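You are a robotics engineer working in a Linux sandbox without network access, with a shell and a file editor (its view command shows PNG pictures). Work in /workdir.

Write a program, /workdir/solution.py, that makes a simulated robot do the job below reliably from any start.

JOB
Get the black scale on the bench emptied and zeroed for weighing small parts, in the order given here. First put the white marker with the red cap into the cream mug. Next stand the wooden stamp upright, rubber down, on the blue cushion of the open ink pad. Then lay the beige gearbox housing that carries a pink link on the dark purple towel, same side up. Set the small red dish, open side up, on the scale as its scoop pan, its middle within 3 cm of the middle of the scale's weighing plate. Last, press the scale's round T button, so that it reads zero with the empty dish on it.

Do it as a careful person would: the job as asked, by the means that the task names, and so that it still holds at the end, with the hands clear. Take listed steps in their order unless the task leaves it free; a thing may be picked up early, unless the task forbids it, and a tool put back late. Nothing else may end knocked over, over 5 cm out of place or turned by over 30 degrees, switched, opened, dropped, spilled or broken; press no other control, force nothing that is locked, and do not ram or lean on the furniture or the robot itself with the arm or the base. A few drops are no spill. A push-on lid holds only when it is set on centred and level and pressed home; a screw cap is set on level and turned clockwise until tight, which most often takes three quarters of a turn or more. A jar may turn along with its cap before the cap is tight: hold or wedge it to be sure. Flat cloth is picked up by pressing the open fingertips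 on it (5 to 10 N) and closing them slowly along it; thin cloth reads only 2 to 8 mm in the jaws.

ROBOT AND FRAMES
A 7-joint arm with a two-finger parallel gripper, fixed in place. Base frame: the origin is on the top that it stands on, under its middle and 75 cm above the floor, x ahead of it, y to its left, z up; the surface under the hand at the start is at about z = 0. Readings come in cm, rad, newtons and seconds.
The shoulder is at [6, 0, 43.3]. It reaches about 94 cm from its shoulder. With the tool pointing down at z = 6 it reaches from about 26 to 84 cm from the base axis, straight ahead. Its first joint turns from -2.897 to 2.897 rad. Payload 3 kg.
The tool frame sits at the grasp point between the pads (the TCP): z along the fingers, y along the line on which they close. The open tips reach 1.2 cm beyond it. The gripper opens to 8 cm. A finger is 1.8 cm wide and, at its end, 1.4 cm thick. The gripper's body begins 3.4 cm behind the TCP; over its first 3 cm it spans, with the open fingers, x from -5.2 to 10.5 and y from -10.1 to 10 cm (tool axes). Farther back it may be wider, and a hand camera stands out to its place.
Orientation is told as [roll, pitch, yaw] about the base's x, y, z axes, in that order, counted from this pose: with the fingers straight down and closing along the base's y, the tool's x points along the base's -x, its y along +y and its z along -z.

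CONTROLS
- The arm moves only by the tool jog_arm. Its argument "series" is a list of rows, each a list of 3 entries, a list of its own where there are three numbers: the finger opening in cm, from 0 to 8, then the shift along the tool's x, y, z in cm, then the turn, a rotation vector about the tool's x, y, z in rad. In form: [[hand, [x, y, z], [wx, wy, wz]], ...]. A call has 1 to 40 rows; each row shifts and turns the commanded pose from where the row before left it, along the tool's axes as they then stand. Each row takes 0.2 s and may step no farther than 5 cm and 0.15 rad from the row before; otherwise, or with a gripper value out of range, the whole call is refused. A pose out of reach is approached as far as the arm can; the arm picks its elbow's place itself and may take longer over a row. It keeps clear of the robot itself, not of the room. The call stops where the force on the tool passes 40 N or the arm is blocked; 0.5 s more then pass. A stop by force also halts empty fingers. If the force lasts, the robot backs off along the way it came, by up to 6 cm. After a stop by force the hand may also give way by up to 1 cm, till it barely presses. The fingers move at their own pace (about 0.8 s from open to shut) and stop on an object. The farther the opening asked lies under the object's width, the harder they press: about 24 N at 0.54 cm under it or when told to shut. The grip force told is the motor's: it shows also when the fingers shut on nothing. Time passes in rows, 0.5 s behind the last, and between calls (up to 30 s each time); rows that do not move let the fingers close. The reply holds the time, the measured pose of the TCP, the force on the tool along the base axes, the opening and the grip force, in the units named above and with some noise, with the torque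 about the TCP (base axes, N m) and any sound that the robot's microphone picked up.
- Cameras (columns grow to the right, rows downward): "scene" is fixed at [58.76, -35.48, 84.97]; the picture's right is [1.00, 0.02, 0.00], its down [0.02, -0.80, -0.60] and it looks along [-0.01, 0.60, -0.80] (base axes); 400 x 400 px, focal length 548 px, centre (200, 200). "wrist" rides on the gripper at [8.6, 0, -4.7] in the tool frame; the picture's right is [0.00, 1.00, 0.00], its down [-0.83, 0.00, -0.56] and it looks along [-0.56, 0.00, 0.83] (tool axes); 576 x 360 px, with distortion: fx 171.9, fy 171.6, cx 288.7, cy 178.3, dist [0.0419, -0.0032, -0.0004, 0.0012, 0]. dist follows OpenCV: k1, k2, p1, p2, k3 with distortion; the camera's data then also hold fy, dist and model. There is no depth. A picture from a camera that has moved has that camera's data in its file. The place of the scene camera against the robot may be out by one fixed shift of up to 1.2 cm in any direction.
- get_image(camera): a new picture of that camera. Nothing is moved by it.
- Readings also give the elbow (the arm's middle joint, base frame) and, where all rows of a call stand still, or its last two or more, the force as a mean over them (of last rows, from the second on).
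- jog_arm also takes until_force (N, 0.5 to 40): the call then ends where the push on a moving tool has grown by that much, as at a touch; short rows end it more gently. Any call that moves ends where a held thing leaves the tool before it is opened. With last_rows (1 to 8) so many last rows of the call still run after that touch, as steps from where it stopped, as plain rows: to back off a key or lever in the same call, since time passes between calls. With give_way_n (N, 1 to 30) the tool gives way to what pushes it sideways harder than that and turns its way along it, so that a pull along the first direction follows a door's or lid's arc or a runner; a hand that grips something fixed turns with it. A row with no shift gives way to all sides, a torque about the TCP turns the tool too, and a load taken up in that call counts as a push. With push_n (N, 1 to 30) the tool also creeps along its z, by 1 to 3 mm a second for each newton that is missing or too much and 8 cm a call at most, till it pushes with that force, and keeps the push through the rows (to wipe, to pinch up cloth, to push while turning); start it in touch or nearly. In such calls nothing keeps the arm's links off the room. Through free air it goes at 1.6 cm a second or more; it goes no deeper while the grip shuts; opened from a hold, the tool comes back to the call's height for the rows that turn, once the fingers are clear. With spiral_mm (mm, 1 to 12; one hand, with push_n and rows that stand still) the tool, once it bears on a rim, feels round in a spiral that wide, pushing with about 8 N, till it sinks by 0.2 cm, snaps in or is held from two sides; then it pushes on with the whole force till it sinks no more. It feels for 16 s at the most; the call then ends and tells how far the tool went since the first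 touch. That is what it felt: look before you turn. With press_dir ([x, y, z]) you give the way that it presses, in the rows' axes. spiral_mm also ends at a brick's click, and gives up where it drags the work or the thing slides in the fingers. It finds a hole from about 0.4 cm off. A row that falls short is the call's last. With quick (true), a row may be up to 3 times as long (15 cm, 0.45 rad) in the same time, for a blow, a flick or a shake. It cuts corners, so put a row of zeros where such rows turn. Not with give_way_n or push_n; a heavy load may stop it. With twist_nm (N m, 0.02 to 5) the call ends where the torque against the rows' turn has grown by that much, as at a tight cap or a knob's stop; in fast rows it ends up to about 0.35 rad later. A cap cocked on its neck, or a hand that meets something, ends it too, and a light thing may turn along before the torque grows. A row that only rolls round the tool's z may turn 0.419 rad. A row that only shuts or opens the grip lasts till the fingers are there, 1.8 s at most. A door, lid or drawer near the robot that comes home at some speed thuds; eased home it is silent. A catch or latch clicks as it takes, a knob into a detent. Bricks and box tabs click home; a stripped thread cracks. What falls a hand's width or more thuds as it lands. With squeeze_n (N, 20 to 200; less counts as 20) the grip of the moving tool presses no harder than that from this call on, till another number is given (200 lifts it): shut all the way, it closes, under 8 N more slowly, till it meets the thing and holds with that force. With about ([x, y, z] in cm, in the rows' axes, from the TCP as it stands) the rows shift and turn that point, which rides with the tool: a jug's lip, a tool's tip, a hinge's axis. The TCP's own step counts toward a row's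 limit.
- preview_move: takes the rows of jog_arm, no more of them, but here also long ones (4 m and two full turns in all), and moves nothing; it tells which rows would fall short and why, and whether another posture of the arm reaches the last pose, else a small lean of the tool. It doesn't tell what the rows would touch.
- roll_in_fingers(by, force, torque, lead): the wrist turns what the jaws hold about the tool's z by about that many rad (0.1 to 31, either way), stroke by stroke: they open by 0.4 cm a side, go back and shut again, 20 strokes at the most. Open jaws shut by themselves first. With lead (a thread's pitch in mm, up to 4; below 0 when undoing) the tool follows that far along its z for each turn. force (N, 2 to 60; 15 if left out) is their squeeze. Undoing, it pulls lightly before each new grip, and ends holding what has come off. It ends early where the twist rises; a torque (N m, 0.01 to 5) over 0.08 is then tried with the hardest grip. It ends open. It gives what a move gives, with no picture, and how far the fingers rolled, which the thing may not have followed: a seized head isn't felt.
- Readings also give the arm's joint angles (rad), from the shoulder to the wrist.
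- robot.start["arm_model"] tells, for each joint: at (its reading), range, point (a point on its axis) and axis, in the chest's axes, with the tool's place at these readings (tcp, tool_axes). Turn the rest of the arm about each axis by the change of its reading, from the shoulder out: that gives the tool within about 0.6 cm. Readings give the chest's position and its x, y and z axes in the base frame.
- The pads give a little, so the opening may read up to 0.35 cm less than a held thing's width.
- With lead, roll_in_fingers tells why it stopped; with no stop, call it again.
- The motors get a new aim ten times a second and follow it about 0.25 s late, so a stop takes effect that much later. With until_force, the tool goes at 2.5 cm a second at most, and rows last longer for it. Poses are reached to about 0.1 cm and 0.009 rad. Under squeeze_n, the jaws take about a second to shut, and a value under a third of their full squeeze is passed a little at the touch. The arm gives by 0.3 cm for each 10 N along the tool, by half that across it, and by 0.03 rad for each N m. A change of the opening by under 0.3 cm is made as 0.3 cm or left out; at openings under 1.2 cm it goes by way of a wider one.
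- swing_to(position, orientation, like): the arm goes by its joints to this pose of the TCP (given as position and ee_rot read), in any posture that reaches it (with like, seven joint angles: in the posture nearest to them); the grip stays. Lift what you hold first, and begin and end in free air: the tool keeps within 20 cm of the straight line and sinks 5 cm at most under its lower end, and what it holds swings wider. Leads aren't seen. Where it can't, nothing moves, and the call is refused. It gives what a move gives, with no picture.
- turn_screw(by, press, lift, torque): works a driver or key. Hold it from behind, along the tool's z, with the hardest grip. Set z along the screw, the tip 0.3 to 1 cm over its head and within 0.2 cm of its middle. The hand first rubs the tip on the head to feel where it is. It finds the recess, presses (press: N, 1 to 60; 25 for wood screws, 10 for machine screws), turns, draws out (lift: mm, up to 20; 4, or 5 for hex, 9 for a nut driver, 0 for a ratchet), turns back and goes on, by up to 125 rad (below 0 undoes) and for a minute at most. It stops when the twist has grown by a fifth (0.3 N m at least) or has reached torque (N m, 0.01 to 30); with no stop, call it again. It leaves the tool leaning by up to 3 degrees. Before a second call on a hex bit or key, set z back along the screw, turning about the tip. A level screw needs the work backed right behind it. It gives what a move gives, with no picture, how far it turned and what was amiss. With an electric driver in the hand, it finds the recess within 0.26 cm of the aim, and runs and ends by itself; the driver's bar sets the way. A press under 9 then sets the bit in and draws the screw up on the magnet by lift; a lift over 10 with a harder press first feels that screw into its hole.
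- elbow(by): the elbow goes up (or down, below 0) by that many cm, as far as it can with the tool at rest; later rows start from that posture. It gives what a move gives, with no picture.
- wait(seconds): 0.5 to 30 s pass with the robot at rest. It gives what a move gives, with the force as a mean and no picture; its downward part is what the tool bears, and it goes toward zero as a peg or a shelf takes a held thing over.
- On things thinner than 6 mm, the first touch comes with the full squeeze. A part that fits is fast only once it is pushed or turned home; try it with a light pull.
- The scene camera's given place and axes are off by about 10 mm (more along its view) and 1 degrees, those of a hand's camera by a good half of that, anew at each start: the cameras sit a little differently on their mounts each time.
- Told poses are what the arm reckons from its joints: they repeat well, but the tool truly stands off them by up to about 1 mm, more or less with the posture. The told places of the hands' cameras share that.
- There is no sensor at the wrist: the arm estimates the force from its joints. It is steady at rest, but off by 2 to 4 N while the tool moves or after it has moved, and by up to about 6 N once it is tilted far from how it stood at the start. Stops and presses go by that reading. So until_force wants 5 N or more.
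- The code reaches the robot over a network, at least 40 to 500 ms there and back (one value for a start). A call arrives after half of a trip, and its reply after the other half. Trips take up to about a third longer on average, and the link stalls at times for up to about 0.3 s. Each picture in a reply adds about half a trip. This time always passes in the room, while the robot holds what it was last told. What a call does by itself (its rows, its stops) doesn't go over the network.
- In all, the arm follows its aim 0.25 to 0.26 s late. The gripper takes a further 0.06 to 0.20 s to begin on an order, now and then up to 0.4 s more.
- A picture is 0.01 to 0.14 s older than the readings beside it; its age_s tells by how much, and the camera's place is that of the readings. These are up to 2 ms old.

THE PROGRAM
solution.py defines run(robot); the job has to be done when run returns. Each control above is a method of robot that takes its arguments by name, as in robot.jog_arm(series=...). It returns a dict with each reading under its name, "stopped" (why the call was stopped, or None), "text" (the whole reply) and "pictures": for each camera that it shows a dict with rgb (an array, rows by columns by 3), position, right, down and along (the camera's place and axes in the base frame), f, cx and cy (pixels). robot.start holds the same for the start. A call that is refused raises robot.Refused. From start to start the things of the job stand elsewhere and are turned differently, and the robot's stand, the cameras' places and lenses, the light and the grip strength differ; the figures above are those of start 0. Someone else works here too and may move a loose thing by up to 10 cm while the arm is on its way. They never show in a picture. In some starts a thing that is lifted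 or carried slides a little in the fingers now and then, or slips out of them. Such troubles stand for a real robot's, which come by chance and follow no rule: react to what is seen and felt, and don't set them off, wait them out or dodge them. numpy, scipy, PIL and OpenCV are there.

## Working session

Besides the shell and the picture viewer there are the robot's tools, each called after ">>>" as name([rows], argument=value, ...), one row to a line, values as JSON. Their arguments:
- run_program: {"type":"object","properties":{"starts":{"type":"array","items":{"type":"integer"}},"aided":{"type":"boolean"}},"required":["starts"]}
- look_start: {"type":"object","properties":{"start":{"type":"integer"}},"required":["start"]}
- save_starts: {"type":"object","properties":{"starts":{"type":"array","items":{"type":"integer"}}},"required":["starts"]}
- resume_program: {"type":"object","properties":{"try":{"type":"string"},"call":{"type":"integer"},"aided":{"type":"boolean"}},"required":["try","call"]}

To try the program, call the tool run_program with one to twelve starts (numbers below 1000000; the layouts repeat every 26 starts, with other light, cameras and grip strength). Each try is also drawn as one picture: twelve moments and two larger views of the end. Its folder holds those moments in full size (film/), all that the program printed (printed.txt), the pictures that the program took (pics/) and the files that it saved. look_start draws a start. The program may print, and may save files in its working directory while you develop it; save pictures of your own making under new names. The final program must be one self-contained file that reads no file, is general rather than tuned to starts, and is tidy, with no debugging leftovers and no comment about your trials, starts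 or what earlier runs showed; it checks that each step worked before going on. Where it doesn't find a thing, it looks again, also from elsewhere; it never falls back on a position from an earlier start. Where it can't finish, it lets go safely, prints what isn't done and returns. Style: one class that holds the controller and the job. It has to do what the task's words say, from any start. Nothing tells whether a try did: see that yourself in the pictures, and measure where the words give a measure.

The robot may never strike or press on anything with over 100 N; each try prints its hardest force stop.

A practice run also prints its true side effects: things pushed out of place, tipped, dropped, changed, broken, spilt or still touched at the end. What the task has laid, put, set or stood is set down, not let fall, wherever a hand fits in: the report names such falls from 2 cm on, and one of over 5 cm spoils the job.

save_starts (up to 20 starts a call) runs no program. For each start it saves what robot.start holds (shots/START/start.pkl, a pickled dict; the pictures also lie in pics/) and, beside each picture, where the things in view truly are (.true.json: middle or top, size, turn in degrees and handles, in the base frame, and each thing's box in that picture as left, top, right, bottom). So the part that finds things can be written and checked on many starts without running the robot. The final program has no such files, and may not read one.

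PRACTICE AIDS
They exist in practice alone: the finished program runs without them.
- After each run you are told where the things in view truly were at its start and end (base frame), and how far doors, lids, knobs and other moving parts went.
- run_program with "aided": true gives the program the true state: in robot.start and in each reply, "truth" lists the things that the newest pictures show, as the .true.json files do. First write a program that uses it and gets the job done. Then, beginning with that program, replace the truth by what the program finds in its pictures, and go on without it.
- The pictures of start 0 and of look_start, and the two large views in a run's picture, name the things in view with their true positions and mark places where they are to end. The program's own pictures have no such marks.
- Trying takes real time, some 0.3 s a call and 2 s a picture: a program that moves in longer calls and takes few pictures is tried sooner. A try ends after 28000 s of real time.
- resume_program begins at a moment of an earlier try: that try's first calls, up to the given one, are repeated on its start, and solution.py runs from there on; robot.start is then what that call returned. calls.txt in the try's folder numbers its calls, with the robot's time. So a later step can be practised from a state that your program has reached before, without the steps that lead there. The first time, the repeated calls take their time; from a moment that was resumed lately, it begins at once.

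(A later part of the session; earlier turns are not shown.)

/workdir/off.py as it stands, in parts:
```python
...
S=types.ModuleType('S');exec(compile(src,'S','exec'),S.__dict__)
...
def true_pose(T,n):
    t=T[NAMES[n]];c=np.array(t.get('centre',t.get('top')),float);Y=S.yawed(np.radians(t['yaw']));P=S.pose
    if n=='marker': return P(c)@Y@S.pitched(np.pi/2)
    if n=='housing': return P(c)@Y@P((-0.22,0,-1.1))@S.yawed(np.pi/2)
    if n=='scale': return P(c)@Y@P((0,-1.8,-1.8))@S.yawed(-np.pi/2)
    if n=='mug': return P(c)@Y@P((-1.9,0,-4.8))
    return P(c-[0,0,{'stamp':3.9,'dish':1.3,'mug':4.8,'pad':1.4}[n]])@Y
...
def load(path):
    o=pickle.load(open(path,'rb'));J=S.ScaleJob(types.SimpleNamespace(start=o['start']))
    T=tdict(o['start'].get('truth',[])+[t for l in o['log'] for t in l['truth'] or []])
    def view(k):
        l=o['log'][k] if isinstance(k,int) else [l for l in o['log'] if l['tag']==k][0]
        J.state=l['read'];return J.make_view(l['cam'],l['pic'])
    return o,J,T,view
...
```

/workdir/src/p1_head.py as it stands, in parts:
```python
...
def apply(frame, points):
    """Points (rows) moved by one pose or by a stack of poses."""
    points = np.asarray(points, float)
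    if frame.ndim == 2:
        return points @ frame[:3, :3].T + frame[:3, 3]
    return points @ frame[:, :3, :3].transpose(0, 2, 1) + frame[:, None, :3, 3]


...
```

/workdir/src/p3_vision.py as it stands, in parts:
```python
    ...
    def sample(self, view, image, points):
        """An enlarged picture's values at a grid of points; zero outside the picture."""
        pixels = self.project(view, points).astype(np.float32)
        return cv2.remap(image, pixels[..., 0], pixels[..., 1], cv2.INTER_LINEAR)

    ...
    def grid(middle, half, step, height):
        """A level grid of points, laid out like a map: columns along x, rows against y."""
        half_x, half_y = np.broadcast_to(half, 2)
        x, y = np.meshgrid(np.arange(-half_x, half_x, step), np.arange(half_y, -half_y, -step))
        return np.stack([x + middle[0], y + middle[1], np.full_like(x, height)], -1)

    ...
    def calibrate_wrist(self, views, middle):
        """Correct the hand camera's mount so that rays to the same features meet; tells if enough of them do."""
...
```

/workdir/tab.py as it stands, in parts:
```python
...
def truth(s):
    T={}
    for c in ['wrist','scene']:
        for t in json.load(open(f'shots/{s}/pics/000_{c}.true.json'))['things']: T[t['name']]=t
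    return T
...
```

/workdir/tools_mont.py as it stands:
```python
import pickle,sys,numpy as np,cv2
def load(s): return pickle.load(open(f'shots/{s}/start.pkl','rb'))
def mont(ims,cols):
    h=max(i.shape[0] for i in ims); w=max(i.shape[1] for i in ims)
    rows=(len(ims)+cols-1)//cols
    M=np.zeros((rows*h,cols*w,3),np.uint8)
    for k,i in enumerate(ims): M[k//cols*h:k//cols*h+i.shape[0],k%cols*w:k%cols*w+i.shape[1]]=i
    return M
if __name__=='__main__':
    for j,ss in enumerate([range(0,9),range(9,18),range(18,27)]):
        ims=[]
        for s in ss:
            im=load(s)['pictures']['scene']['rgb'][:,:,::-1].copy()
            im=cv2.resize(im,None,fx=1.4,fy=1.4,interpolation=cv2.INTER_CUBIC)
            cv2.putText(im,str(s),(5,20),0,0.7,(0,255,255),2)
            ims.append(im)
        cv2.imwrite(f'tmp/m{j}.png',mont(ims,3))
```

```bash
cd /workdir; cat src/p3_vision.py
```

```text
    # ------------------------------------------------------------------ pictures

    def picture(self, camera="wrist"):
        return self.make_view(camera, self.robot.get_image(camera=camera)["pictures"][camera])

    def make_view(self, camera, data):
        """A picture with its camera's pose, the robot's state, and its colours against the bench's grey."""
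        axes = Rotation.from_matrix(np.array([data["right"], data["down"], data["along"]]).T).as_matrix()
        view = SimpleNamespace(camera=camera, rgb=np.asarray(data["rgb"]), told=pose(data["position"], axes),
                               focal=np.array([data["f"], data.get("fy", data["f"])]),
                               centre=np.array([data["cx"], data["cy"]]), dist=np.array(data.get("dist", np.zeros(5))),
                               tool=self.tool, opening=self.state["gripper_width"], joints=self.joints, maps={})
        self.aim(view)
        image = cv2.resize(view.rgb.astype(np.float32), None, fx=ZOOM, fy=ZOOM, interpolation=cv2.INTER_LINEAR)
        image = cv2.GaussianBlur(image, (0, 0), 0.5 * ZOOM)
        points = self.grid(SHOULDER, 95, 1.0, 0.0)
        near = np.linalg.norm(points - view.pose[:3, 3], axis=-1) < 2.2 * view.pose[2, 3]
        usable = near & self.in_reach(points) & (points[..., 0] > 0) & (self.sample(view, view.free, points) > 0.9)
        greys = self.sample(view, image, points)[usable]
        if len(greys) > 300:
            light = greys.min(1)
            low, high = np.percentile(light, [65, 93])
            self.bench_grey[camera] = np.median(greys[(light >= low) & (light <= high)], axis=0)
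        view.image = image / self.bench_grey[camera]
        return view

    def aim(self, view):
        """Give a view its corrected camera pose and mask the pixels that the robot hides."""
        before, after = self.camera_fix[view.camera]
        view.pose = before @ view.told @ after
        free = np.ones(np.array(view.rgb.shape[:2]) * ZOOM, np.uint8)
        parts = [apply(view.tool, part.points) for part in self.fingers(view.opening)]
        if view.camera == "wrist":
            parts.append(apply(view.tool, block((1.0, 2.2), (-10, 10), (-4.5, -3.4)).points))
            border = 4 if self.calibrated else 20
        else:
            parts += [apply(view.tool, part.points) for part in HAND]
            joints = [(*SHOULDER, 10.0), *self.forward(view.joints[None])[2][0, 1:]]
            ball = solid([(-7.0, 3.5), (-3.5, 7.0), (3.5, 7.0), (7.0, 3.5)]).points
            parts += [np.vstack([ball + a, ball + b]) for a, b in zip(joints, joints[1:])]
            border = 2
        for points in parts:
            if ((points - view.pose[:3, 3]) @ view.pose[:3, 2]).min() > 0.5:
                cv2.fillConvexPoly(free, cv2.convexHull(self.project(view, points).astype(np.int32)), 0)
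        view.free = cv2.erode(free, np.ones((2 * border * ZOOM + 1,) * 2, np.uint8)).astype(np.float32)
        view.maps = {}

    @staticmethod
    def project(view, points):
        """The pixels, in the enlarged picture, at which points show."""
        local = (points - view.pose[:3, 3]) @ view.pose[:3, :3]
        flat = local[..., :2] / np.maximum(local[..., 2:], 1e-3)
        square = (flat ** 2).sum(-1, keepdims=True)
        k1, k2, p1, p2 = view.dist[:4]
        inner = np.minimum(square, 5.0)
        bent = flat * (1 + k1 * inner + k2 * inner ** 2)
        bent += (2 * flat * (flat @ (p2, p1))[..., None] + square * (p2, p1)) * (square < 5.0)
        return (np.clip(bent, -9, 9) * view.focal + view.centre + 0.5) * ZOOM - 0.5

    def sample(self, view, image, points):
        """An enlarged picture's values at a grid of points; zero outside the picture."""
        pixels = self.project(view, points).astype(np.float32)
        return cv2.remap(image, pixels[..., 0], pixels[..., 1], cv2.INTER_LINEAR)

    @staticmethod
    def grid(middle, half, step, height):
        """A level grid of points, laid out like a map: columns along x, rows against y."""
        half_x, half_y = np.broadcast_to(half, 2)
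        x, y = np.meshgrid(np.arange(-half_x, half_x, step), np.arange(half_y, -half_y, -step))
        return np.stack([x + middle[0], y + middle[1], np.full_like(x, height)], -1)

    @staticmethod
    def in_reach(points):
        on_stand = (np.abs(points[..., :2] - STAND.middle[:2]) < STAND.half[:2]).all(-1)
        return (np.linalg.norm(points[..., :2] - SHOULDER, axis=-1) < 98) & ~on_stand & (points[..., 0] > -15)

    @staticmethod
    def evidence(view, colour):
        """For each pixel: up to 1 where it has the colour, down to -1 where not, 0 where the robot hides it."""
        if colour in view.maps:
            return view.maps[colour]
        red, green, blue = cv2.split(view.image)
        value = np.maximum(np.maximum(red, green), blue)
        chroma = value - np.minimum(np.minimum(red, green), blue)
        hue = np.degrees(np.arctan2(1.732 * (green - blue), 2 * red - green - blue))
        saturation = chroma / (value + 0.02)
        tinted = ramp(saturation, 0.2, 0.35) * ramp(chroma, 0.08, 0.16)

        def band(quantity, low, high, edge):
            return ramp(quantity, low - edge, low + edge) * ramp(quantity, high + edge, high - edge)

        member = {
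            "black": lambda: ramp(value, 0.62, 0.42) * (1 - tinted),
            "red": lambda: band(hue, -6, 14, 3) * ramp(saturation, 0.4, 0.52) * ramp(chroma, 0.1, 0.3),
            "pink": lambda: band(hue, -22, 8, 5) * ramp(saturation, 0.2, 0.35) * ramp(value, 0.6, 0.8),
            "purple": lambda: band(hue, -28, 10, 4) * band(saturation, 0.22, 0.5, 0.04) * ramp(value, 0.85, 0.75),
            "wood": lambda: band(hue, 19, 32.5, 2) * ramp(saturation, 0.22, 0.4) * ramp(chroma, 0.07, 0.2),
            "beige": lambda: band(hue, 31.5, 42, 2) * ramp(saturation, 0.16, 0.3) * ramp(chroma, 0.06, 0.18),
            "cream": lambda: band(hue, 35, 52, 3) * band(saturation, 0.165, 0.5, 0.035) * ramp(chroma, 0.03, 0.07),
            "white": lambda: ramp(red - blue, 0.02, 0.06) * ramp(saturation, 0.26, 0.18) * ramp(value, 0.45, 0.65),
            "blue": lambda: band(hue, -155, -122, 5) * ramp(saturation, 0.2, 0.4) * ramp(chroma, 0.12, 0.3),
        }[colour]()
        against = 1 - {"black": 1.0, "white": 0.0}.get(colour, 0.6) * tinted
        view.maps[colour] = ((member - (1 - member) * against) * view.free).astype(np.float32)
        return view.maps[colour]

    # ------------------------------------------------------------------ calibration

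    def calibrate_wrist(self, views, middle):
        """Correct the hand camera's mount so that rays to the same features meet; tells if enough of them do."""
        step, half, height = 0.12, 26, 2.0
        points = self.grid(middle, half, step, height)
        sift = cv2.SIFT_create(1200, contrastThreshold=0.02)
        features = []
        for view in views:
            grey = np.clip(self.sample(view, view.image.mean(2), points) * 180, 0, 255).astype(np.uint8)
            near = np.linalg.norm(points - view.pose[:3, 3], axis=-1) < 2 * (view.pose[2, 3] - height)
            mask = (near & (self.sample(view, view.free, points) > 0.99)).astype(np.uint8)
            keys, marks = sift.detectAndCompute(grey, cv2.erode(mask, np.ones((9, 9), np.uint8)))
            if len(keys) > 10:
                places = points[0, 0] + (np.array([(*key.pt, 0) for key in keys]) - 0.25) * (step, -step, 0)
                rays = (places - view.pose[:3, 3]) @ view.pose[:3, :3]
                features.append(SimpleNamespace(
                    told=view.told, places=places, rays=rays / np.linalg.norm(rays, axis=1, keepdims=True),
                    marks=marks / np.linalg.norm(marks, axis=1, keepdims=True),
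                    angles=np.radians([key.angle for key in keys])))
        pairs = []
        for a, b in combinations(features, 2):
            unlike = np.sqrt(np.maximum(0, 2 - 2 * a.marks @ b.marks.T))
            unlike[np.linalg.norm(a.places[:, None] - b.places, axis=2) > 4.5] = 2
            unlike[np.cos(a.angles[:, None] - b.angles) < 0.9] = 2
            best, ranked = unlike.argmin(1), np.sort(unlike, 1)
            sure = (ranked[:, 0] < np.minimum(0.5, 0.75 * ranked[:, 1])) & (unlike.argmin(0)[best] == range(len(best)))
            pairs.append((a.told, a.rays[sure], b.told, b.rays[best[sure]]))

        def misses(change):
            mount, result = pose(change[:3], change[3:]), [change * (0.05, 0.05, 0.05, 3, 3, 3)]
            for told_a, rays_a, told_b, rays_b in pairs:
                a, b = told_a @ mount, told_b @ mount
                normal = np.cross(rays_a @ a[:3, :3].T, rays_b @ b[:3, :3].T)
                result.append(normal @ (b - a)[:3, 3] / np.linalg.norm(normal, axis=1))
            return np.concatenate(result)

        change = np.zeros(6)
        for tolerance in (0.5, 0.15, 0.05):
            change = least_squares(misses, change, loss="cauchy", f_scale=tolerance, x_scale=[1] * 3 + [0.02] * 3).x
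        offset = np.mean([view.told[:3, 3] - apply(view.tool, CAMERA_IN_TOOL) for view in views], axis=0)
        self.camera_fix["wrist"] = (pose(-offset), pose(change[:3], change[3:]))
        self.calibrated = (np.abs(misses(change)[6:]) < 0.1).sum() >= 50
        for view in views:
            self.aim(view)
        return self.calibrated

    def calibrate_scene(self, view):
        """Correct the scene camera's pose so that the things that the hand camera has placed fit its picture."""
        known = {name: place for name, place in self.things.items() if name in SHAPES}
        pivot = pose(self.things["scale"][:3, 3])

        def fix(change):
            return pivot @ pose(change[:3], change[3:] / 40) @ np.linalg.inv(pivot)

        def misfit(change):
            view.pose = fix(change) @ view.told
            return (change ** 2).sum() * 10 - sum(self.overlap(name, place, [view]) * (0.3 if name == "scale" else 1)
                                                  for name, place in known.items())

        change = np.zeros(6)
        for size in (1.5, 0.7, 0.3):
            change = self.descend(misfit, change, size)
        self.camera_fix["scene"] = (fix(change), pose())
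        self.aim(view)

    # ------------------------------------------------------------------ fitting shapes

    @staticmethod
    def descend(cost, start, size):
        simplex = np.vstack([start, start + size * np.eye(len(start))])
        options = {"initial_simplex": simplex, "xatol": size / 15, "fatol": np.inf, "maxfev": 50 * len(start)}
        return minimize(cost, start, method="Nelder-Mead", options=options).x

    def silhouette(self, view, parts, place, border=0):
        """The window of the picture in which some parts of a thing show, and their mask in it."""
        pixels = self.project(view, apply(place, np.vstack([part.points for part in parts])))
        size = view.free.shape[::-1]
        low = np.clip(pixels.min(0).astype(int) - border - 1, 0, size)
        high = np.clip(pixels.max(0).astype(int) + border + 2, 0, size)
        mask = np.zeros((high - low)[::-1], np.uint8)
        if mask.size:
            pixels = np.rint((pixels - low) * 16).astype(np.int32)
            for corners in np.split(pixels, np.cumsum([len(part.points) for part in parts])[:-1]):
                cv2.fillConvexPoly(mask, cv2.convexHull(corners), 1, shift=4)
        return np.s_[low[1]:high[1], low[0]:high[0]], mask

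    @staticmethod
    def by_colour(name):
        colours = dict.fromkeys(part.colour for part in SHAPES[name] if part.colour)
        return [(colour, [part for part in SHAPES[name] if part.colour == colour]) for colour in colours]

    def overlap(self, name, place, views):
        """The evidence for a thing's colours, summed over its outline in the pictures."""
        total = 0.0
        for view, (colour, parts) in product(views, self.by_colour(name)):
            window, mask = self.silhouette(view, parts, place)
            if mask.size:
                total += cv2.mean(self.evidence(view, colour)[window], mask)[0] * cv2.countNonZero(mask)
        return total

    def quality(self, name, place, views):
        """How much of its outline a thing's colours fill, less how much they spill over; None if it is out of view."""
        results = []
        for view in views:
            pixels_per_cm = ZOOM * view.focal[0] / np.linalg.norm(place[:3, 3] - view.pose[:3, 3])
            inner, outer = int(0.15 * pixels_per_cm) + 2, int(0.9 * pixels_per_cm) + 4
            fills = []
            for colour, parts in self.by_colour(name):
                window, mask = self.silhouette(view, parts, place, outer)
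                pixels = self.project(view, apply(place, parts[0].points))
                framed = ((pixels > 0) & (pixels < view.free.shape[::-1])).all(1).mean()
                free = view.free[window] > 0
                if framed * mask[free].sum() <= 0.35 * mask.sum():
                    break
                seen = self.evidence(view, colour)[window]
                distance = cv2.distanceTransform(1 - mask, cv2.DIST_L2, 3)
                around = seen[free & (distance > inner) & (distance <= outer)]
                spill = (around > 0.3).mean() if around.size and colour != "white" else 0.0
                fills.append((seen[free & (mask > 0)] > -0.05).mean() - spill)
            if fills:
                results.append(np.mean(fills))
        return float(np.mean(results)) if results else None

    def fit(self, name, place, views, freedoms=(0, 1, 5), frame=None, sizes=(0.8, 0.25)):
        """Move a thing along some freedoms of a frame (shifts 0 to 2, turns 3 to 5) till it fits the pictures best."""
        if frame is None:
            frame = pose(apply(place, SHAPES[name][0].middle))
        inner = np.linalg.inv(frame) @ place

        def moved(amounts):
            change = np.zeros(6)
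            change[list(freedoms)] = amounts
            return frame @ pose(change[:3], change[3:] / 5) @ inner

        amounts = np.zeros(len(freedoms))
        for size in sizes:
            amounts = self.descend(lambda trial: -self.overlap(name, moved(trial), views), amounts, size)
        return moved(amounts)

    def support(self, name, point):
        """The height of the known top under a point."""
        for other, half, height in (("scale", (11.0, 8.5), SCALE_TOP), ("pad", (5.5, 3.6), CUSHION_TOP),
                                    ("towel", (11.0, 11.0), 0.5)):
            if other in self.things and name in ("marker", "stamp", "housing", "dish"):
                if (np.abs(apply(np.linalg.inv(self.things[other]), point)[:2]) < half).all():
                    return height
        return 0.0

    def seeds(self, name, views, middle, radius, count):
        """The spots within a radius of the middle that stand out most in a thing's main colour."""
        main, step = SHAPES[name][0], 0.4
        height = apply(RESTS[name][0], main.middle)[2] + self.support(name, (*middle[:2], 0))
        points = self.grid(middle, radius + 8, step, height)
        colour = sum(self.sample(view, np.maximum(self.evidence(view, main.colour), 0), points) for view in views)
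        colour /= np.maximum(1, sum(self.sample(view, view.free, points) for view in views))
        width = 0.7 * np.sqrt(np.prod(np.sort(main.half)[1:])) / step
        contrast = cv2.GaussianBlur(colour, (0, 0), width) - cv2.GaussianBlur(colour, (0, 0), 2 * width)
        peaks = (contrast == cv2.dilate(contrast, np.ones((7, 7)))) & (contrast > 0.04) & self.in_reach(points)
        peaks &= np.linalg.norm(points[..., :2] - middle[:2], axis=-1) < radius
        return points[peaks][np.argsort(-contrast[peaks])[:count]]

    def search(self, name, views, middle=SHOULDER, radius=98, count=6):
        """The poses, best first and each with its quality, in which a resting thing fits the pictures."""
        anchor, found = SHAPES[name][0].middle, []

        def laid(rest, spot, angle):
            place = yawed(angle) @ rest
            place[:2, 3] += (spot - apply(place, anchor))[:2]
            place[2, 3] += self.support(name, place[:3, 3])
            return place

        def score(place):
            return self.overlap(name, place, views)

        for spot, rest in product(self.seeds(name, views, middle, radius, count), RESTS[name]):
            trials = [self.fit(name, laid(rest, spot, angle), views, sizes=(1.5,)) for angle in (0.0, 1.05, 2.1)]
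            place = max(trials, key=score)
            spot, start = apply(place, anchor), rotation_vector(place @ np.linalg.inv(rest))[2]
            place = max((laid(rest, spot, start + angle) for angle in np.arange(48) * np.pi / 24), key=score)
            place = self.fit(name, place, views, sizes=(0.6, 0.2))
            found.append((self.quality(name, place, views) or 0.0, place))
        return sorted(found, key=lambda item: -item[0])
```

```bash
cd /workdir; cat off.py kin.py collect_tail.py; cat t_vis.py t_scene.py
```

```text
"offline helpers"
import pickle,glob,time,sys,numpy as np,cv2,types
src=''.join(open(f).read() for f in sorted(glob.glob('src/p*.py')))
S=types.ModuleType('S');exec(compile(src,'S','exec'),S.__dict__)
from tools_mont import mont
np.set_printoptions(precision=2,suppress=True,linewidth=220)
NAMES={'marker':'marker pen','stamp':'rubber stamp','housing':'housing with a loose link','dish':'reject dish','mug':'mug','pad':'ink pad','scale':'parts scale pan'}
def true_pose(T,n):
    t=T[NAMES[n]];c=np.array(t.get('centre',t.get('top')),float);Y=S.yawed(np.radians(t['yaw']));P=S.pose
    if n=='marker': return P(c)@Y@S.pitched(np.pi/2)
    if n=='housing': return P(c)@Y@P((-0.22,0,-1.1))@S.yawed(np.pi/2)
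    if n=='scale': return P(c)@Y@P((0,-1.8,-1.8))@S.yawed(-np.pi/2)
    if n=='mug': return P(c)@Y@P((-1.9,0,-4.8))
    return P(c-[0,0,{'stamp':3.9,'dish':1.3,'mug':4.8,'pad':1.4}[n]])@Y
def err(n,p,t):
    ax=2 if n=='marker' else 0
    a=np.arctan2(p[1,ax],p[0,ax])-np.arctan2(t[1,ax],t[0,ax]);per=2*np.pi if n in('marker','mug') else np.pi
    return np.r_[(p-t)[:3,3],np.degrees((a+per/2)%per-per/2)]
def tdict(ts):
    T={}
    for t in ts: T.setdefault(t['name']+('2' if t['name']=='ink pad' and 'centre' in t else ''),t)
    return T
def load(path):
    o=pickle.load(open(path,'rb'));J=S.ScaleJob(types.SimpleNamespace(start=o['start']))
    T=tdict(o['start'].get('truth',[])+[t for l in o['log'] for t in l['truth'] or []])
    def view(k):
        l=o['log'][k] if isinstance(k,int) else [l for l in o['log'] if l['tag']==k][0]
        J.state=l['read'];return J.make_view(l['cam'],l['pic'])
    return o,J,T,view
def draw(J,v,things,scale=1):
    im=cv2.resize(v.rgb[:,:,::-1],None,fx=2,fy=2,interpolation=cv2.INTER_CUBIC);im=(im*(0.6+0.4*v.free[...,None])).astype(np.uint8)
    for n,p in things:
        if n not in S.SHAPES: continue
        w,m=J.silhouette(v,[a for a in S.SHAPES[n] if a.colour],p)
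        if m.size: cv2.drawContours(im,cv2.findContours(m,0,1,offset=(w[1].start,w[0].start))[0],-1,(0,255,0),1)
    return cv2.resize(im,None,fx=scale,fy=scale,interpolation=cv2.INTER_AREA)
import numpy as np
from base import *
def forward(m,q):
    n=len(q); R=np.tile(np.eye(3),(n,1,1)); t=np.tile([0,0,43.3],(n,1)); A=[];P=[]
    for i,(a,p,q0) in enumerate(zip(np.array(m['axis']),np.array(m['point']),m['at'])):
        a=a/np.linalg.norm(a)
        A.append(R@a);P.append(R@p+t)
        Ri=Rot.from_rotvec(np.outer(q[:,i]-q0,a)).as_matrix()
        t=t+np.einsum('nij,nj->ni',R,p-Ri@p); R=R@Ri
    tcp=R@np.array(m['tcp'])+t; A=np.stack(A,2);P=np.stack(P,2)
    J=np.concatenate([np.cross(A,tcp[:,:,None]-P,axis=1)/30,A],1)
    return tcp,R@np.array(m['tool_axes']).T,J
def ik(m,p,R,iters=60):
    p=np.atleast_2d(p);R=R.reshape(-1,3,3);n=len(p)
    lo,hi=np.array(m['range']).T
    az=np.arctan2(p[:,1],p[:,0]-6)
    W=R@DOWN
    yaw=np.arctan2(W[:,1,0]-W[:,0,1],W[:,0,0]+W[:,1,1])
    spin=(yaw-az-0.785+np.pi)%(2*np.pi)-np.pi+0.785
    q=np.tile([0,0.6,0,1.8,0,0.6,0],(n,1));q[:,0]=az;q[:,6]=-spin
    for k in range(iters):
        t,Rq,J=forward(m,q)
        e=np.hstack([(p-t)/30,Rot.from_matrix(R@Rq.transpose(0,2,1)).as_rotvec()])
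        Ji=J.transpose(0,2,1)@np.linalg.inv(J@J.transpose(0,2,1)+2e-3*np.eye(6))
        pull=np.zeros((n,7)); pull[:,2]=-0.2*q[:,2]*(k<iters-20)
        dq=(Ji@(e[...,None]-J@pull[...,None]))[...,0]+pull
        dq/=np.maximum(1,np.abs(dq).max(1,keepdims=True)/0.3)
        q=np.clip(q+dq,lo,hi)
    return q,np.linalg.norm(e,axis=1)*30,np.minimum(q-lo,hi-q).min(1)
if __name__=='__main__':
    import pickle,time
    np.set_printoptions(precision=2,suppress=True,linewidth=200)
    m=pickle.load(open('shots/0/start.pkl','rb'))['arm_model']
    tl=np.radians(np.arange(-60,61,10))
    for z in (3,7.5,12):
      print('z',z,np.degrees(tl))
      for r in (30,35,45,55,65,75,80,85,88,91,92.8,93.5):
        t0=time.time()
        q,e,mg=ik(m,np.tile([r,0,z],(len(tl),1)),np.array([ori(0,t,3.0) for t in tl]))
        print(r,np.where(e<0.05,mg,-e))
    print(time.time()-t0)
    print('sideways lean')
    for r in (45,55,65,75,80,83,85,88):
        azs=np.radians([0,20,40,60,90,120,150])
        q,e,mg=ik(m,np.tile([r,0,7.9],(len(azs),1)),np.array([rz(a)@ori(0,0.65,1.5-a) for a in azs]))
        print(r,np.where(e<0.05,mg,-e),q[:,2],q[:,4])
def split(R):
    W=R@DOWN; yaw=np.arctan2(W[1,0]-W[0,1],W[0,0]+W[1,1])
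    return yaw,Rot.from_matrix(rz(-yaw)@W).as_rotvec()
def polar(p,R):
    az=np.arctan2(p[1],p[0]-6); yaw,lean=split(R)
    return np.array([az,np.hypot(p[0]-6,p[1]),p[2],(yaw-az-0.785+np.pi)%(2*np.pi)-np.pi+0.785,lean[0],lean[1]])
def unpolar(c): return np.array([6+c[1]*np.cos(c[0]),c[1]*np.sin(c[0]),c[2]]),rz(c[0]+c[3])@rv([c[4],c[5],0])@DOWN
def travel(b,p,R):
    a=polar(*b.pose());c=polar(p,R)
    n=int(max(abs(c[0]-a[0])*max(a[1],c[1])/4.3,np.linalg.norm((c-a)[1:3])/4.3,np.linalg.norm((c-a)[3:])/0.12+abs(c[0]-a[0])/0.12))+1
    b.go([unpolar(a+(c-a)*t) for t in np.linspace(0,1,n+1)[1:]],step=4.9,turn=0.149)
    e=np.linalg.norm(b.pose()[0]-p)
    if e>0.3: print('short',round(e,2),np.round(c,2),b.last['joint angles'])
def look(b,m,pt,dist,spin,tilt,tag):
    az=np.arctan2(pt[1],pt[0]-6)
    ts=tilt+np.array([0,-.1,.1,-.2,.2,-.3,.3,-.4,.4,-.55,.55,-.7])
    Rs=np.array([ori(az,t,spin) for t in ts]); ray=np.array([-np.sin(0.38),0,np.cos(0.38)])
    ps=pt-Rs@(ray*dist+[8.6,0,-4.7])
    q,e,mg=ik(m,ps,Rs); ok=np.flatnonzero((e<0.05)&(mg>0.15))
    if not len(ok): print('noview',tag); return
    travel(b,ps[ok[0]],Rs[ok[0]]); b.snap(tag)
def run(robot):
    b=Base(robot); m=robot.start['arm_model']
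    T={t['name']:t for t in robot.start['truth']}
    P=lambda n:np.array(T[n].get('centre',T[n].get('top')))
    sc=P('parts scale pan')
    look(b,m,sc,27,0,0.1,'s0'); look(b,m,sc,27,1.57,0,'s1'); look(b,m,sc,27,3.0,0,'s2'); look(b,m,sc,22,3.0,0.45,'s3')
    look(b,m,P('ink pad'),24,2.9,0.5,'pad'); look(b,m,P('mug'),24,2.5,0,'mug'); look(b,m,P('mug'),24,1.0,0,'mug2')
    look(b,m,P('reject dish'),24,1.5,0,'dish'); look(b,m,P('microfibre towel'),32,1.5,0,'towel')
    b.save()
from off import *
E={}
for f in sorted(glob.glob('runs/005_start*/out.pkl')):
    o,J,T,view=load(f);t0=time.time()
    V=[view(k) for k in('s0','s1','s2','s3')];c=T['parts scale pan']['top']
    ok=J.calibrate_wrist(V,c);line=f[9:16]+' off'+str(J.camera_fix['wrist'][0][:3,3])
    for n,vs in (('scale',V),('marker',V),('stamp',V),('housing',V),('pad',['pad']),('mug',['mug','mug2']),('dish',['dish'])):
        vs=[view(k) if isinstance(k,str) else k for k in vs];t=true_pose(T,n)
        r=J.search(n,vs,t[:3,3]+[2,-1,0],14,3)
        q,p=r[0];J.things[n]=p;e=err(n,p,t)
        p2=J.fit(n,p,vs,(0,1,2,5),sizes=(0.4,0.2)) if len(vs)>1 else p
        E.setdefault(n,[]).append(np.r_[e,q,max([x[0] for x in r[1:] if S.gap(x[1],p)[0]>2]+[0]),err(n,p2,t)[:3]])
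    print(ok,"%.1fs"%(time.time()-t0),end=" ")
for n,e in E.items():
    e=np.array(e);print(n,'x y z yaw q q2 | free z');print(e.T[[0,1,3,4,5,8]])
from off import *
from tab import truth
for s in range(40):
    st=pickle.load(open(f'shots/{s}/start.pkl','rb'));J=S.ScaleJob(types.SimpleNamespace(start=st))
    T=tdict([t for c in('scene','wrist') for t in __import__('json').load(open(f'shots/{s}/pics/000_{c}.true.json'))['things']])
    v=J.make_view('scene',st['pictures']['scene']);line='%2d'%s;t0=time.time()
    for n in('scale','mug','pad','dish'):
        r=J.search(n,[v]);t=true_pose(T,n)
        d=[np.linalg.norm((p-t)[:2,3]) for q,p in r]
        line+=' | %s q%.2f d%.1f other %.2f'%(n,r[0][0],d[0],max([q for (q,p),dd in zip(r,d) if dd>7]+[0]))+(' BAD' if d[0]>6 else '') if r else ' | NONE'
    if 'BAD' in line or 'NONE' in line or s<4: print(line,'%.1fs'%(time.time()-t0))
```

View /workdir/start0/pics/000_scene.png

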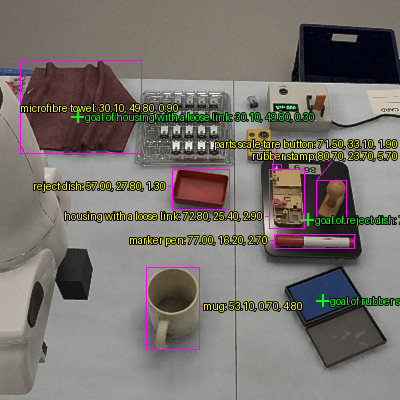

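```bash
cd /workdir; cat base.py tab.py; python3 -c "
from tab import truth
import json
T=truth(0)
for k,v in (T.items() if isinstance(T,dict) else enumerate(T)): print(k,json.dumps(v)[:260])
"
```

```text
import numpy as np, cv2, pickle, time
from scipy.spatial.transform import Rotation as Rot
DOWN=np.diag([-1.,1.,-1.])
def rv(v): return Rot.from_rotvec(v).as_matrix()
def rz(a): return rv([0,0,a])
def ori(az,tilt,spin):
    "fingers lean outward along azimuth az by tilt; spin about the vertical before leaning"
    return rz(az)@rv([0,-tilt,0])@rz(spin)@DOWN
class Base:
    def __init__(s,robot):
        s.r=robot; s.last=robot.start; s.hand=8.0; s.log=[]
    def pose(s,d=None):
        d=d or s.last
        return np.array(d['position'],float),Rot.from_euler('xyz',d['ee_rot']).as_matrix()@DOWN
    def rows(s,way,hand,step=4.5,turn=0.14):
        p,R=s.pose(); rows=[]
        for p1,R1 in way:
            p1=np.asarray(p1,float)
            w=Rot.from_matrix(R.T@R1).as_rotvec()
            n=max(1,int(np.ceil(max(np.linalg.norm(p1-p)/step,np.linalg.norm(w)/turn))))
            d=(p1-p)/n
            for i in range(n):
                rows.append([hand,[float(x) for x in R.T@d],[float(x) for x in w/n]])
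                R=R@rv(w/n)
            p=p1
        return rows
    def go(s,way,hand=None,step=4.5,turn=0.14,**kw):
        if hand is not None: s.hand=hand
        rows=s.rows(way,s.hand,step,turn)
        for i in range(0,len(rows),40):
            s.last=s.r.jog_arm(series=rows[i:i+40],**kw)
            if s.last['stopped']: print('STOP',s.last['stopped']); break
        return s.last
    def snap(s,tag,cam='wrist'):
        d=s.r.get_image(camera=cam)
        s.log.append(dict(tag=tag,cam=cam,pic=d['pictures'][cam],read={k:v for k,v in s.last.items() if k not in('pictures','truth','text')},truth=d.get('truth')))
    def save(s): pickle.dump(dict(start=s.r.start,log=s.log),open('out.pkl','wb'))
    def cam_at(s,c,R): return (np.asarray(c)-R@np.array([8.6,0,-4.75]),R)
import json,pickle,numpy as np
def truth(s):
    T={}
    for c in ['wrist','scene']:
        for t in json.load(open(f'shots/{s}/pics/000_{c}.true.json'))['things']: T[t['name']]=t
    return T
if __name__=='__main__':
  names=set()
  for s in range(40):
    T=truth(s); d=pickle.load(open(f'shots/{s}/start.pkl','rb'))
    names|=set(T)
    def f(n):
        t=T.get(n)
        if not t: return '-'
        p=t.get('centre',t.get('top'))
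        return '%5.1f %5.1f %4.1f %4d'%(*p,t.get('yaw',0))
    print(s,'|'.join(f(n) for n in ['marker pen','rubber stamp','housing with a loose link','parts scale pan','mug','ink pad','reject dish']),T['microfibre towel']['centre'], T['parts scale tare button']['centre'] if 'parts scale tare button' in T else None)
  print(names)
  for s in range(40):
    d=pickle.load(open(f'shots/{s}/start.pkl','rb')); T=truth(s)
    w=d['pictures']['wrist'];c=d['pictures']['scene']
    print(s,d['position'],d['ee_rot'],d['chest position'],d['chest axes'][0],w['f'],w['rgb'].shape,np.round(w['position']-d['position'],1),w['along'],c['f'],c['position'])
  for n in names:
    print(n,set(str(truth(s)[n].get('size')) for s in range(40) if n in truth(s)))
marker pen {"name": "marker pen", "centre": [77.0, 16.2, 2.7], "size": [13.5, 2.0, 1.8], "yaw": 180.0, "tilt": 0, "foot_top_z": [1.8, 3.6], "box": [274, 234, 354, 248]}
mug {"name": "mug", "centre": [53.1, 0.7, 4.8], "size": [11.6, 7.8, 9.5], "yaw": -102.0, "tilt": 0, "foot_top_z": [0.0, 9.5], "handles": [[52.0, -4.5, 5.6]], "box": [146, 267, 199, 349]}
rubber stamp {"name": "rubber stamp", "centre": [80.7, 23.7, 5.7], "size": [6.2, 3.2, 7.8], "yaw": 62.0, "tilt": 0, "foot_top_z": [1.8, 9.6], "handles": [[80.7, 23.7, 7.9]], "box": [316, 180, 346, 223]}
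ink pad {"name": "ink pad", "top": [78.0, 6.7, 1.4], "size": [9.6, 5.8], "yaw": -156.0}
housing with a loose link {"name": "housing with a loose link", "centre": [72.8, 25.4, 2.9], "size": [5.7, 12.0, 2.2], "yaw": 180.0, "tilt": 0, "foot_top_z": [1.8, 4.0], "box": [269, 169, 304, 228]}
microfibre towel {"name": "microfibre towel", "centre": [30.1, 49.8, 0.9], "corners": [[17.9, 37.5, 0.4], [41.1, 37.3, 0.8], [35.1, 62.1, 1.4], [18.1, 62.7, 0.1]], "top_z": 3.0, "own_corners": [[31.9, 53.3, 0.3], [18.1, 62.7, 0.1], [17.9, 37.5, 0.4], [41.1, 37.3, 0.8]], "lies_
reject dish {"name": "reject dish", "centre": [57.0, 27.8, 1.3], "size": [10.0, 7.0, 2.5], "yaw": -8.0, "tilt": 0, "foot_top_z": [0.0, 2.5], "box": [172, 169, 229, 209]}
parts scale pan {"name": "parts scale pan", "top": [77.0, 22.7, 1.8], "size": [14.6, 14.0], "yaw": 180.0}
parts scale tare button {"name": "parts scale tare button", "centre": [71.5, 33.1, 1.9], "handles": [[71.5, 33.1, 2.1]], "moves": "slides", "axis": [0.0, 0.0, -1.0], "now": -0.0, "shut_open": [0.0, 0.2], "box": [272, 164, 281, 170]}
```

```bash
cd /workdir; cat > tmp/a.py <<'E'
import sys;sys.path.insert(0,'.')
from off import *
ims=[];ims2=[]
for f in sorted(glob.glob('runs/005_start*/out.pkl')):
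    o,J,T,view=load(f)
    V=[view(k) for k in('s0','s1','s2','s3')];c=T['parts scale pan']['top']
    J.calibrate_wrist(V,c)
    v=view('towel');t=T['microfibre towel']
    g=J.grid(t['centre'],19,0.16,0.5)
    im=np.clip(J.sample(v,v.image,g)*260,0,255).astype(np.uint8)[...,::-1].copy()
    cv2.circle(im,(im.shape[1]//2,im.shape[0]//2),2,(0,255,0),-1)
    ims.append(im)
    sc=true_pose(T,'scale')
    g=S.apply(sc,(J.grid((0,0),(9.5,3.5),0.06,1.9)[...,[1,0,2]]*(-1,1,1)+(8.6,0,0)).reshape(-1,3)).reshape(-1,317,3)
    for v in V[1:3]:
        ims2.append(np.clip(J.sample(v,v.image,g)*200,0,255).astype(np.uint8)[...,::-1].copy())
cv2.imwrite('tmp/a.png',mont(ims,4));cv2.imwrite('tmp/b.png',mont(ims2,4))
E
python3 tmp/a.py
```

```text
(no output)
```

View /workdir/tmp/a.png

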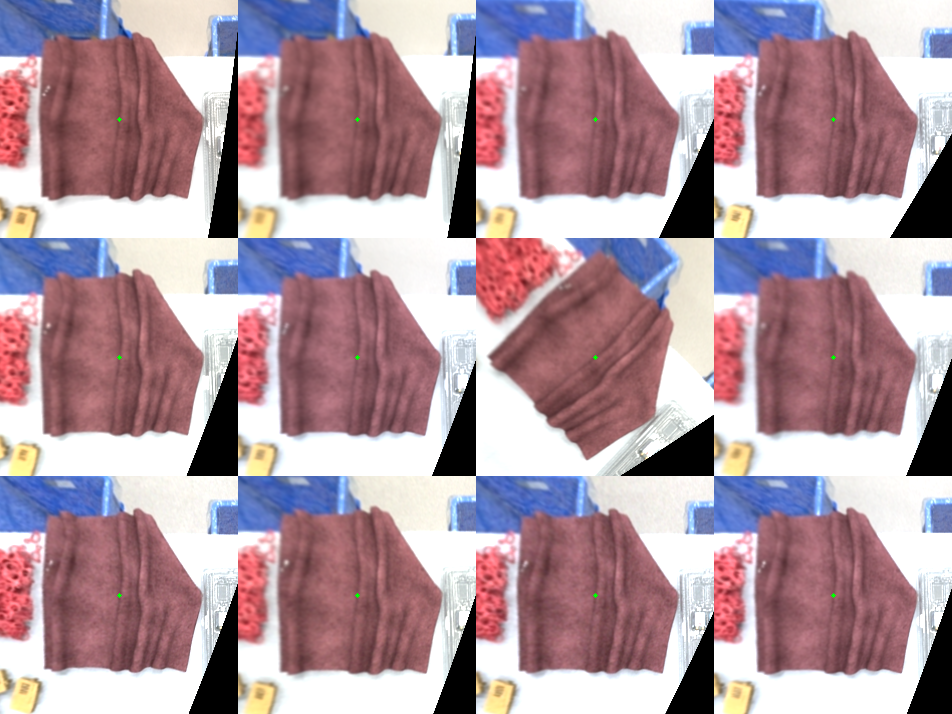

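View /workdir/tmp/b.png

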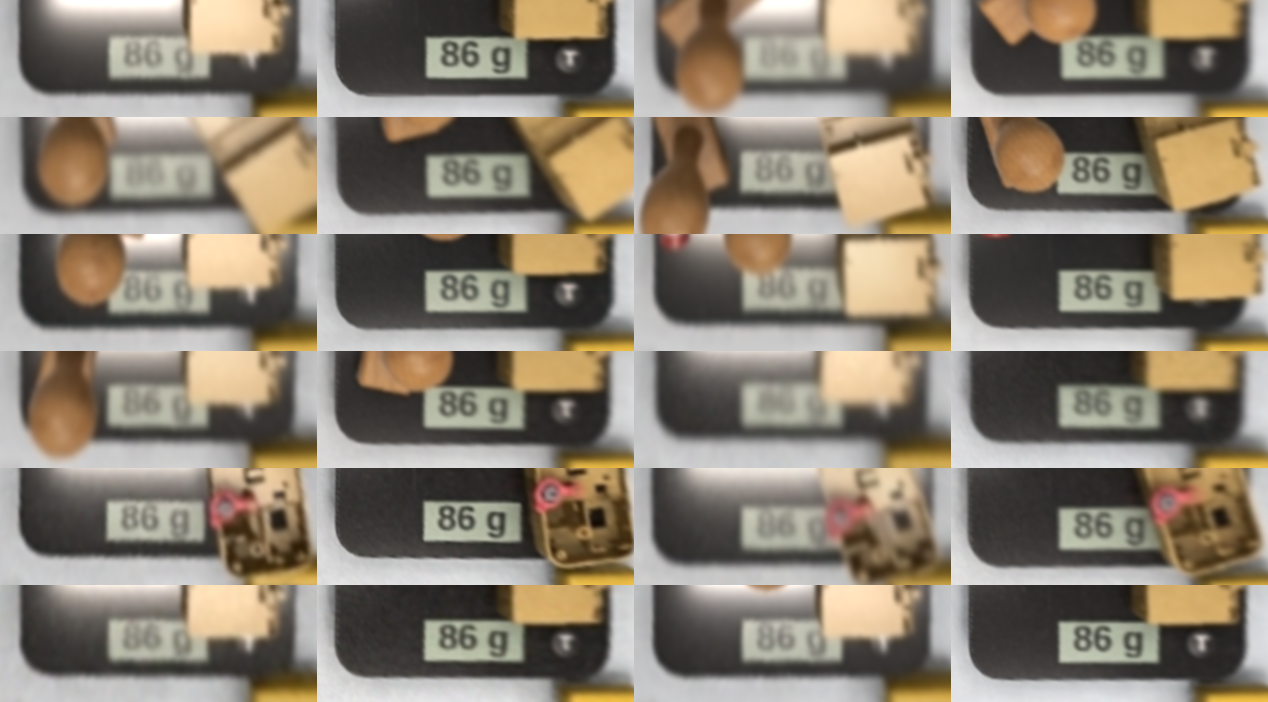

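```bash
cd /workdir; cat > tmp/a.py <<'E'
import sys;sys.path.insert(0,'.')
from off import *
def hsv(c):
    r,g,b=c.T;v=c.max(-1);ch=v-c.min(-1)
    return np.degrees(np.arctan2(1.732*(g-b),2*r-g-b)),ch/(v+.02),v,g-(r+b)/2
for f in sorted(glob.glob('runs/005_start*/out.pkl')):
    o,J,T,view=load(f)
    V=[view(k) for k in('s0','s1','s2','s3')];c=T['parts scale pan']['top']
    J.calibrate_wrist(V,c)
    sc=true_pose(T,'scale');line=''
    g=S.apply(sc,J.grid((8.6,0),(1,2.7),0.1,1.9).reshape(-1,3)).reshape(-1,20,3)
    for v in V:
        c=J.sample(v,v.image,g).reshape(-1,3);h,s,val,e=hsv(c)
        line+='| h%4.0f s%.2f v%.2f e%.3f'%tuple(np.median(x) for x in(h,s,val,e))
    v=V[2];c=J.sample(v,v.image,J.grid((50,0),30,0.3,0)).reshape(-1,3);c=c[c.min(1)>0.7];h,s,val,e=hsv(c)
    print(line,'bench e',np.percentile(e,[50,90,99]).round(3))
E
python3 tmp/a.py
```

```text
| h  77 s0.12 v0.75 e0.055| h  55 s0.09 v0.90 e0.033| h  76 s0.11 v0.81 e0.056| h  36 s0.06 v1.28 e0.009 bench e [-0.    0.    0.03]
| h  76 s0.12 v0.72 e0.053| h  54 s0.09 v0.89 e0.031| h  74 s0.11 v0.80 e0.057| h  55 s0.08 v1.20 e0.025 bench e [-0.    0.    0.03]
| h  77 s0.11 v0.68 e0.050| h  56 s0.09 v0.87 e0.032| h  72 s0.11 v0.79 e0.052| h  49 s0.08 v1.10 e0.021 bench e [-0.    0.    0.01]
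| h  77 s0.12 v0.77 e0.054| h  54 s0.09 v0.81 e0.029| h  69 s0.11 v0.68 e0.043| h  36 s0.08 v1.13 e0.013 bench e [-0.    0.    0.03]
| h  78 s0.13 v0.72 e0.058| h  57 s0.09 v0.87 e0.031| h  75 s0.10 v0.80 e0.053| h  49 s0.08 v1.14 e0.025 bench e [0.   0.01 0.04]
| h  75 s0.13 v0.75 e0.056| h  56 s0.10 v0.82 e0.034| h  73 s0.11 v0.78 e0.056| h  49 s0.09 v1.10 e0.023 bench e [-0.    0.    0.02]
| h  75 s0.12 v0.69 e0.053| h  58 s0.09 v0.82 e0.036| h  72 s0.11 v0.79 e0.056| h  49 s0.09 v1.11 e0.022 bench e [-0.    0.01  0.03]
| h  76 s0.12 v0.70 e0.054| h  60 s0.09 v0.82 e0.033| h  76 s0.11 v0.78 e0.055| h  38 s0.06 v1.18 e0.010 bench e [-0.    0.01  0.04]
| h  74 s0.12 v0.65 e0.043| h  59 s0.08 v0.80 e0.030| h  73 s0.11 v0.77 e0.047| h  35 s0.06 v1.29 e0.006 bench e [0.   0.01 0.04]
| h  72 s0.12 v0.67 e0.040| h  55 s0.08 v0.83 e0.026| h  72 s0.11 v0.69 e0.045| h  40 s0.08 v1.02 e0.011 bench e [-0.    0.01  0.02]
| h  75 s0.13 v0.70 e0.056| h  58 s0.09 v0.84 e0.036| h  74 s0.12 v0.80 e0.060| h  47 s0.08 v1.06 e0.026 bench e [0.   0.01 0.02]
| h  81 s0.12 v0.74 e0.055| h  61 s0.07 v0.86 e0.030| h  79 s0.10 v0.81 e0.056| h  38 s0.06 v1.21 e0.011 bench e [0.   0.01 0.04]
```

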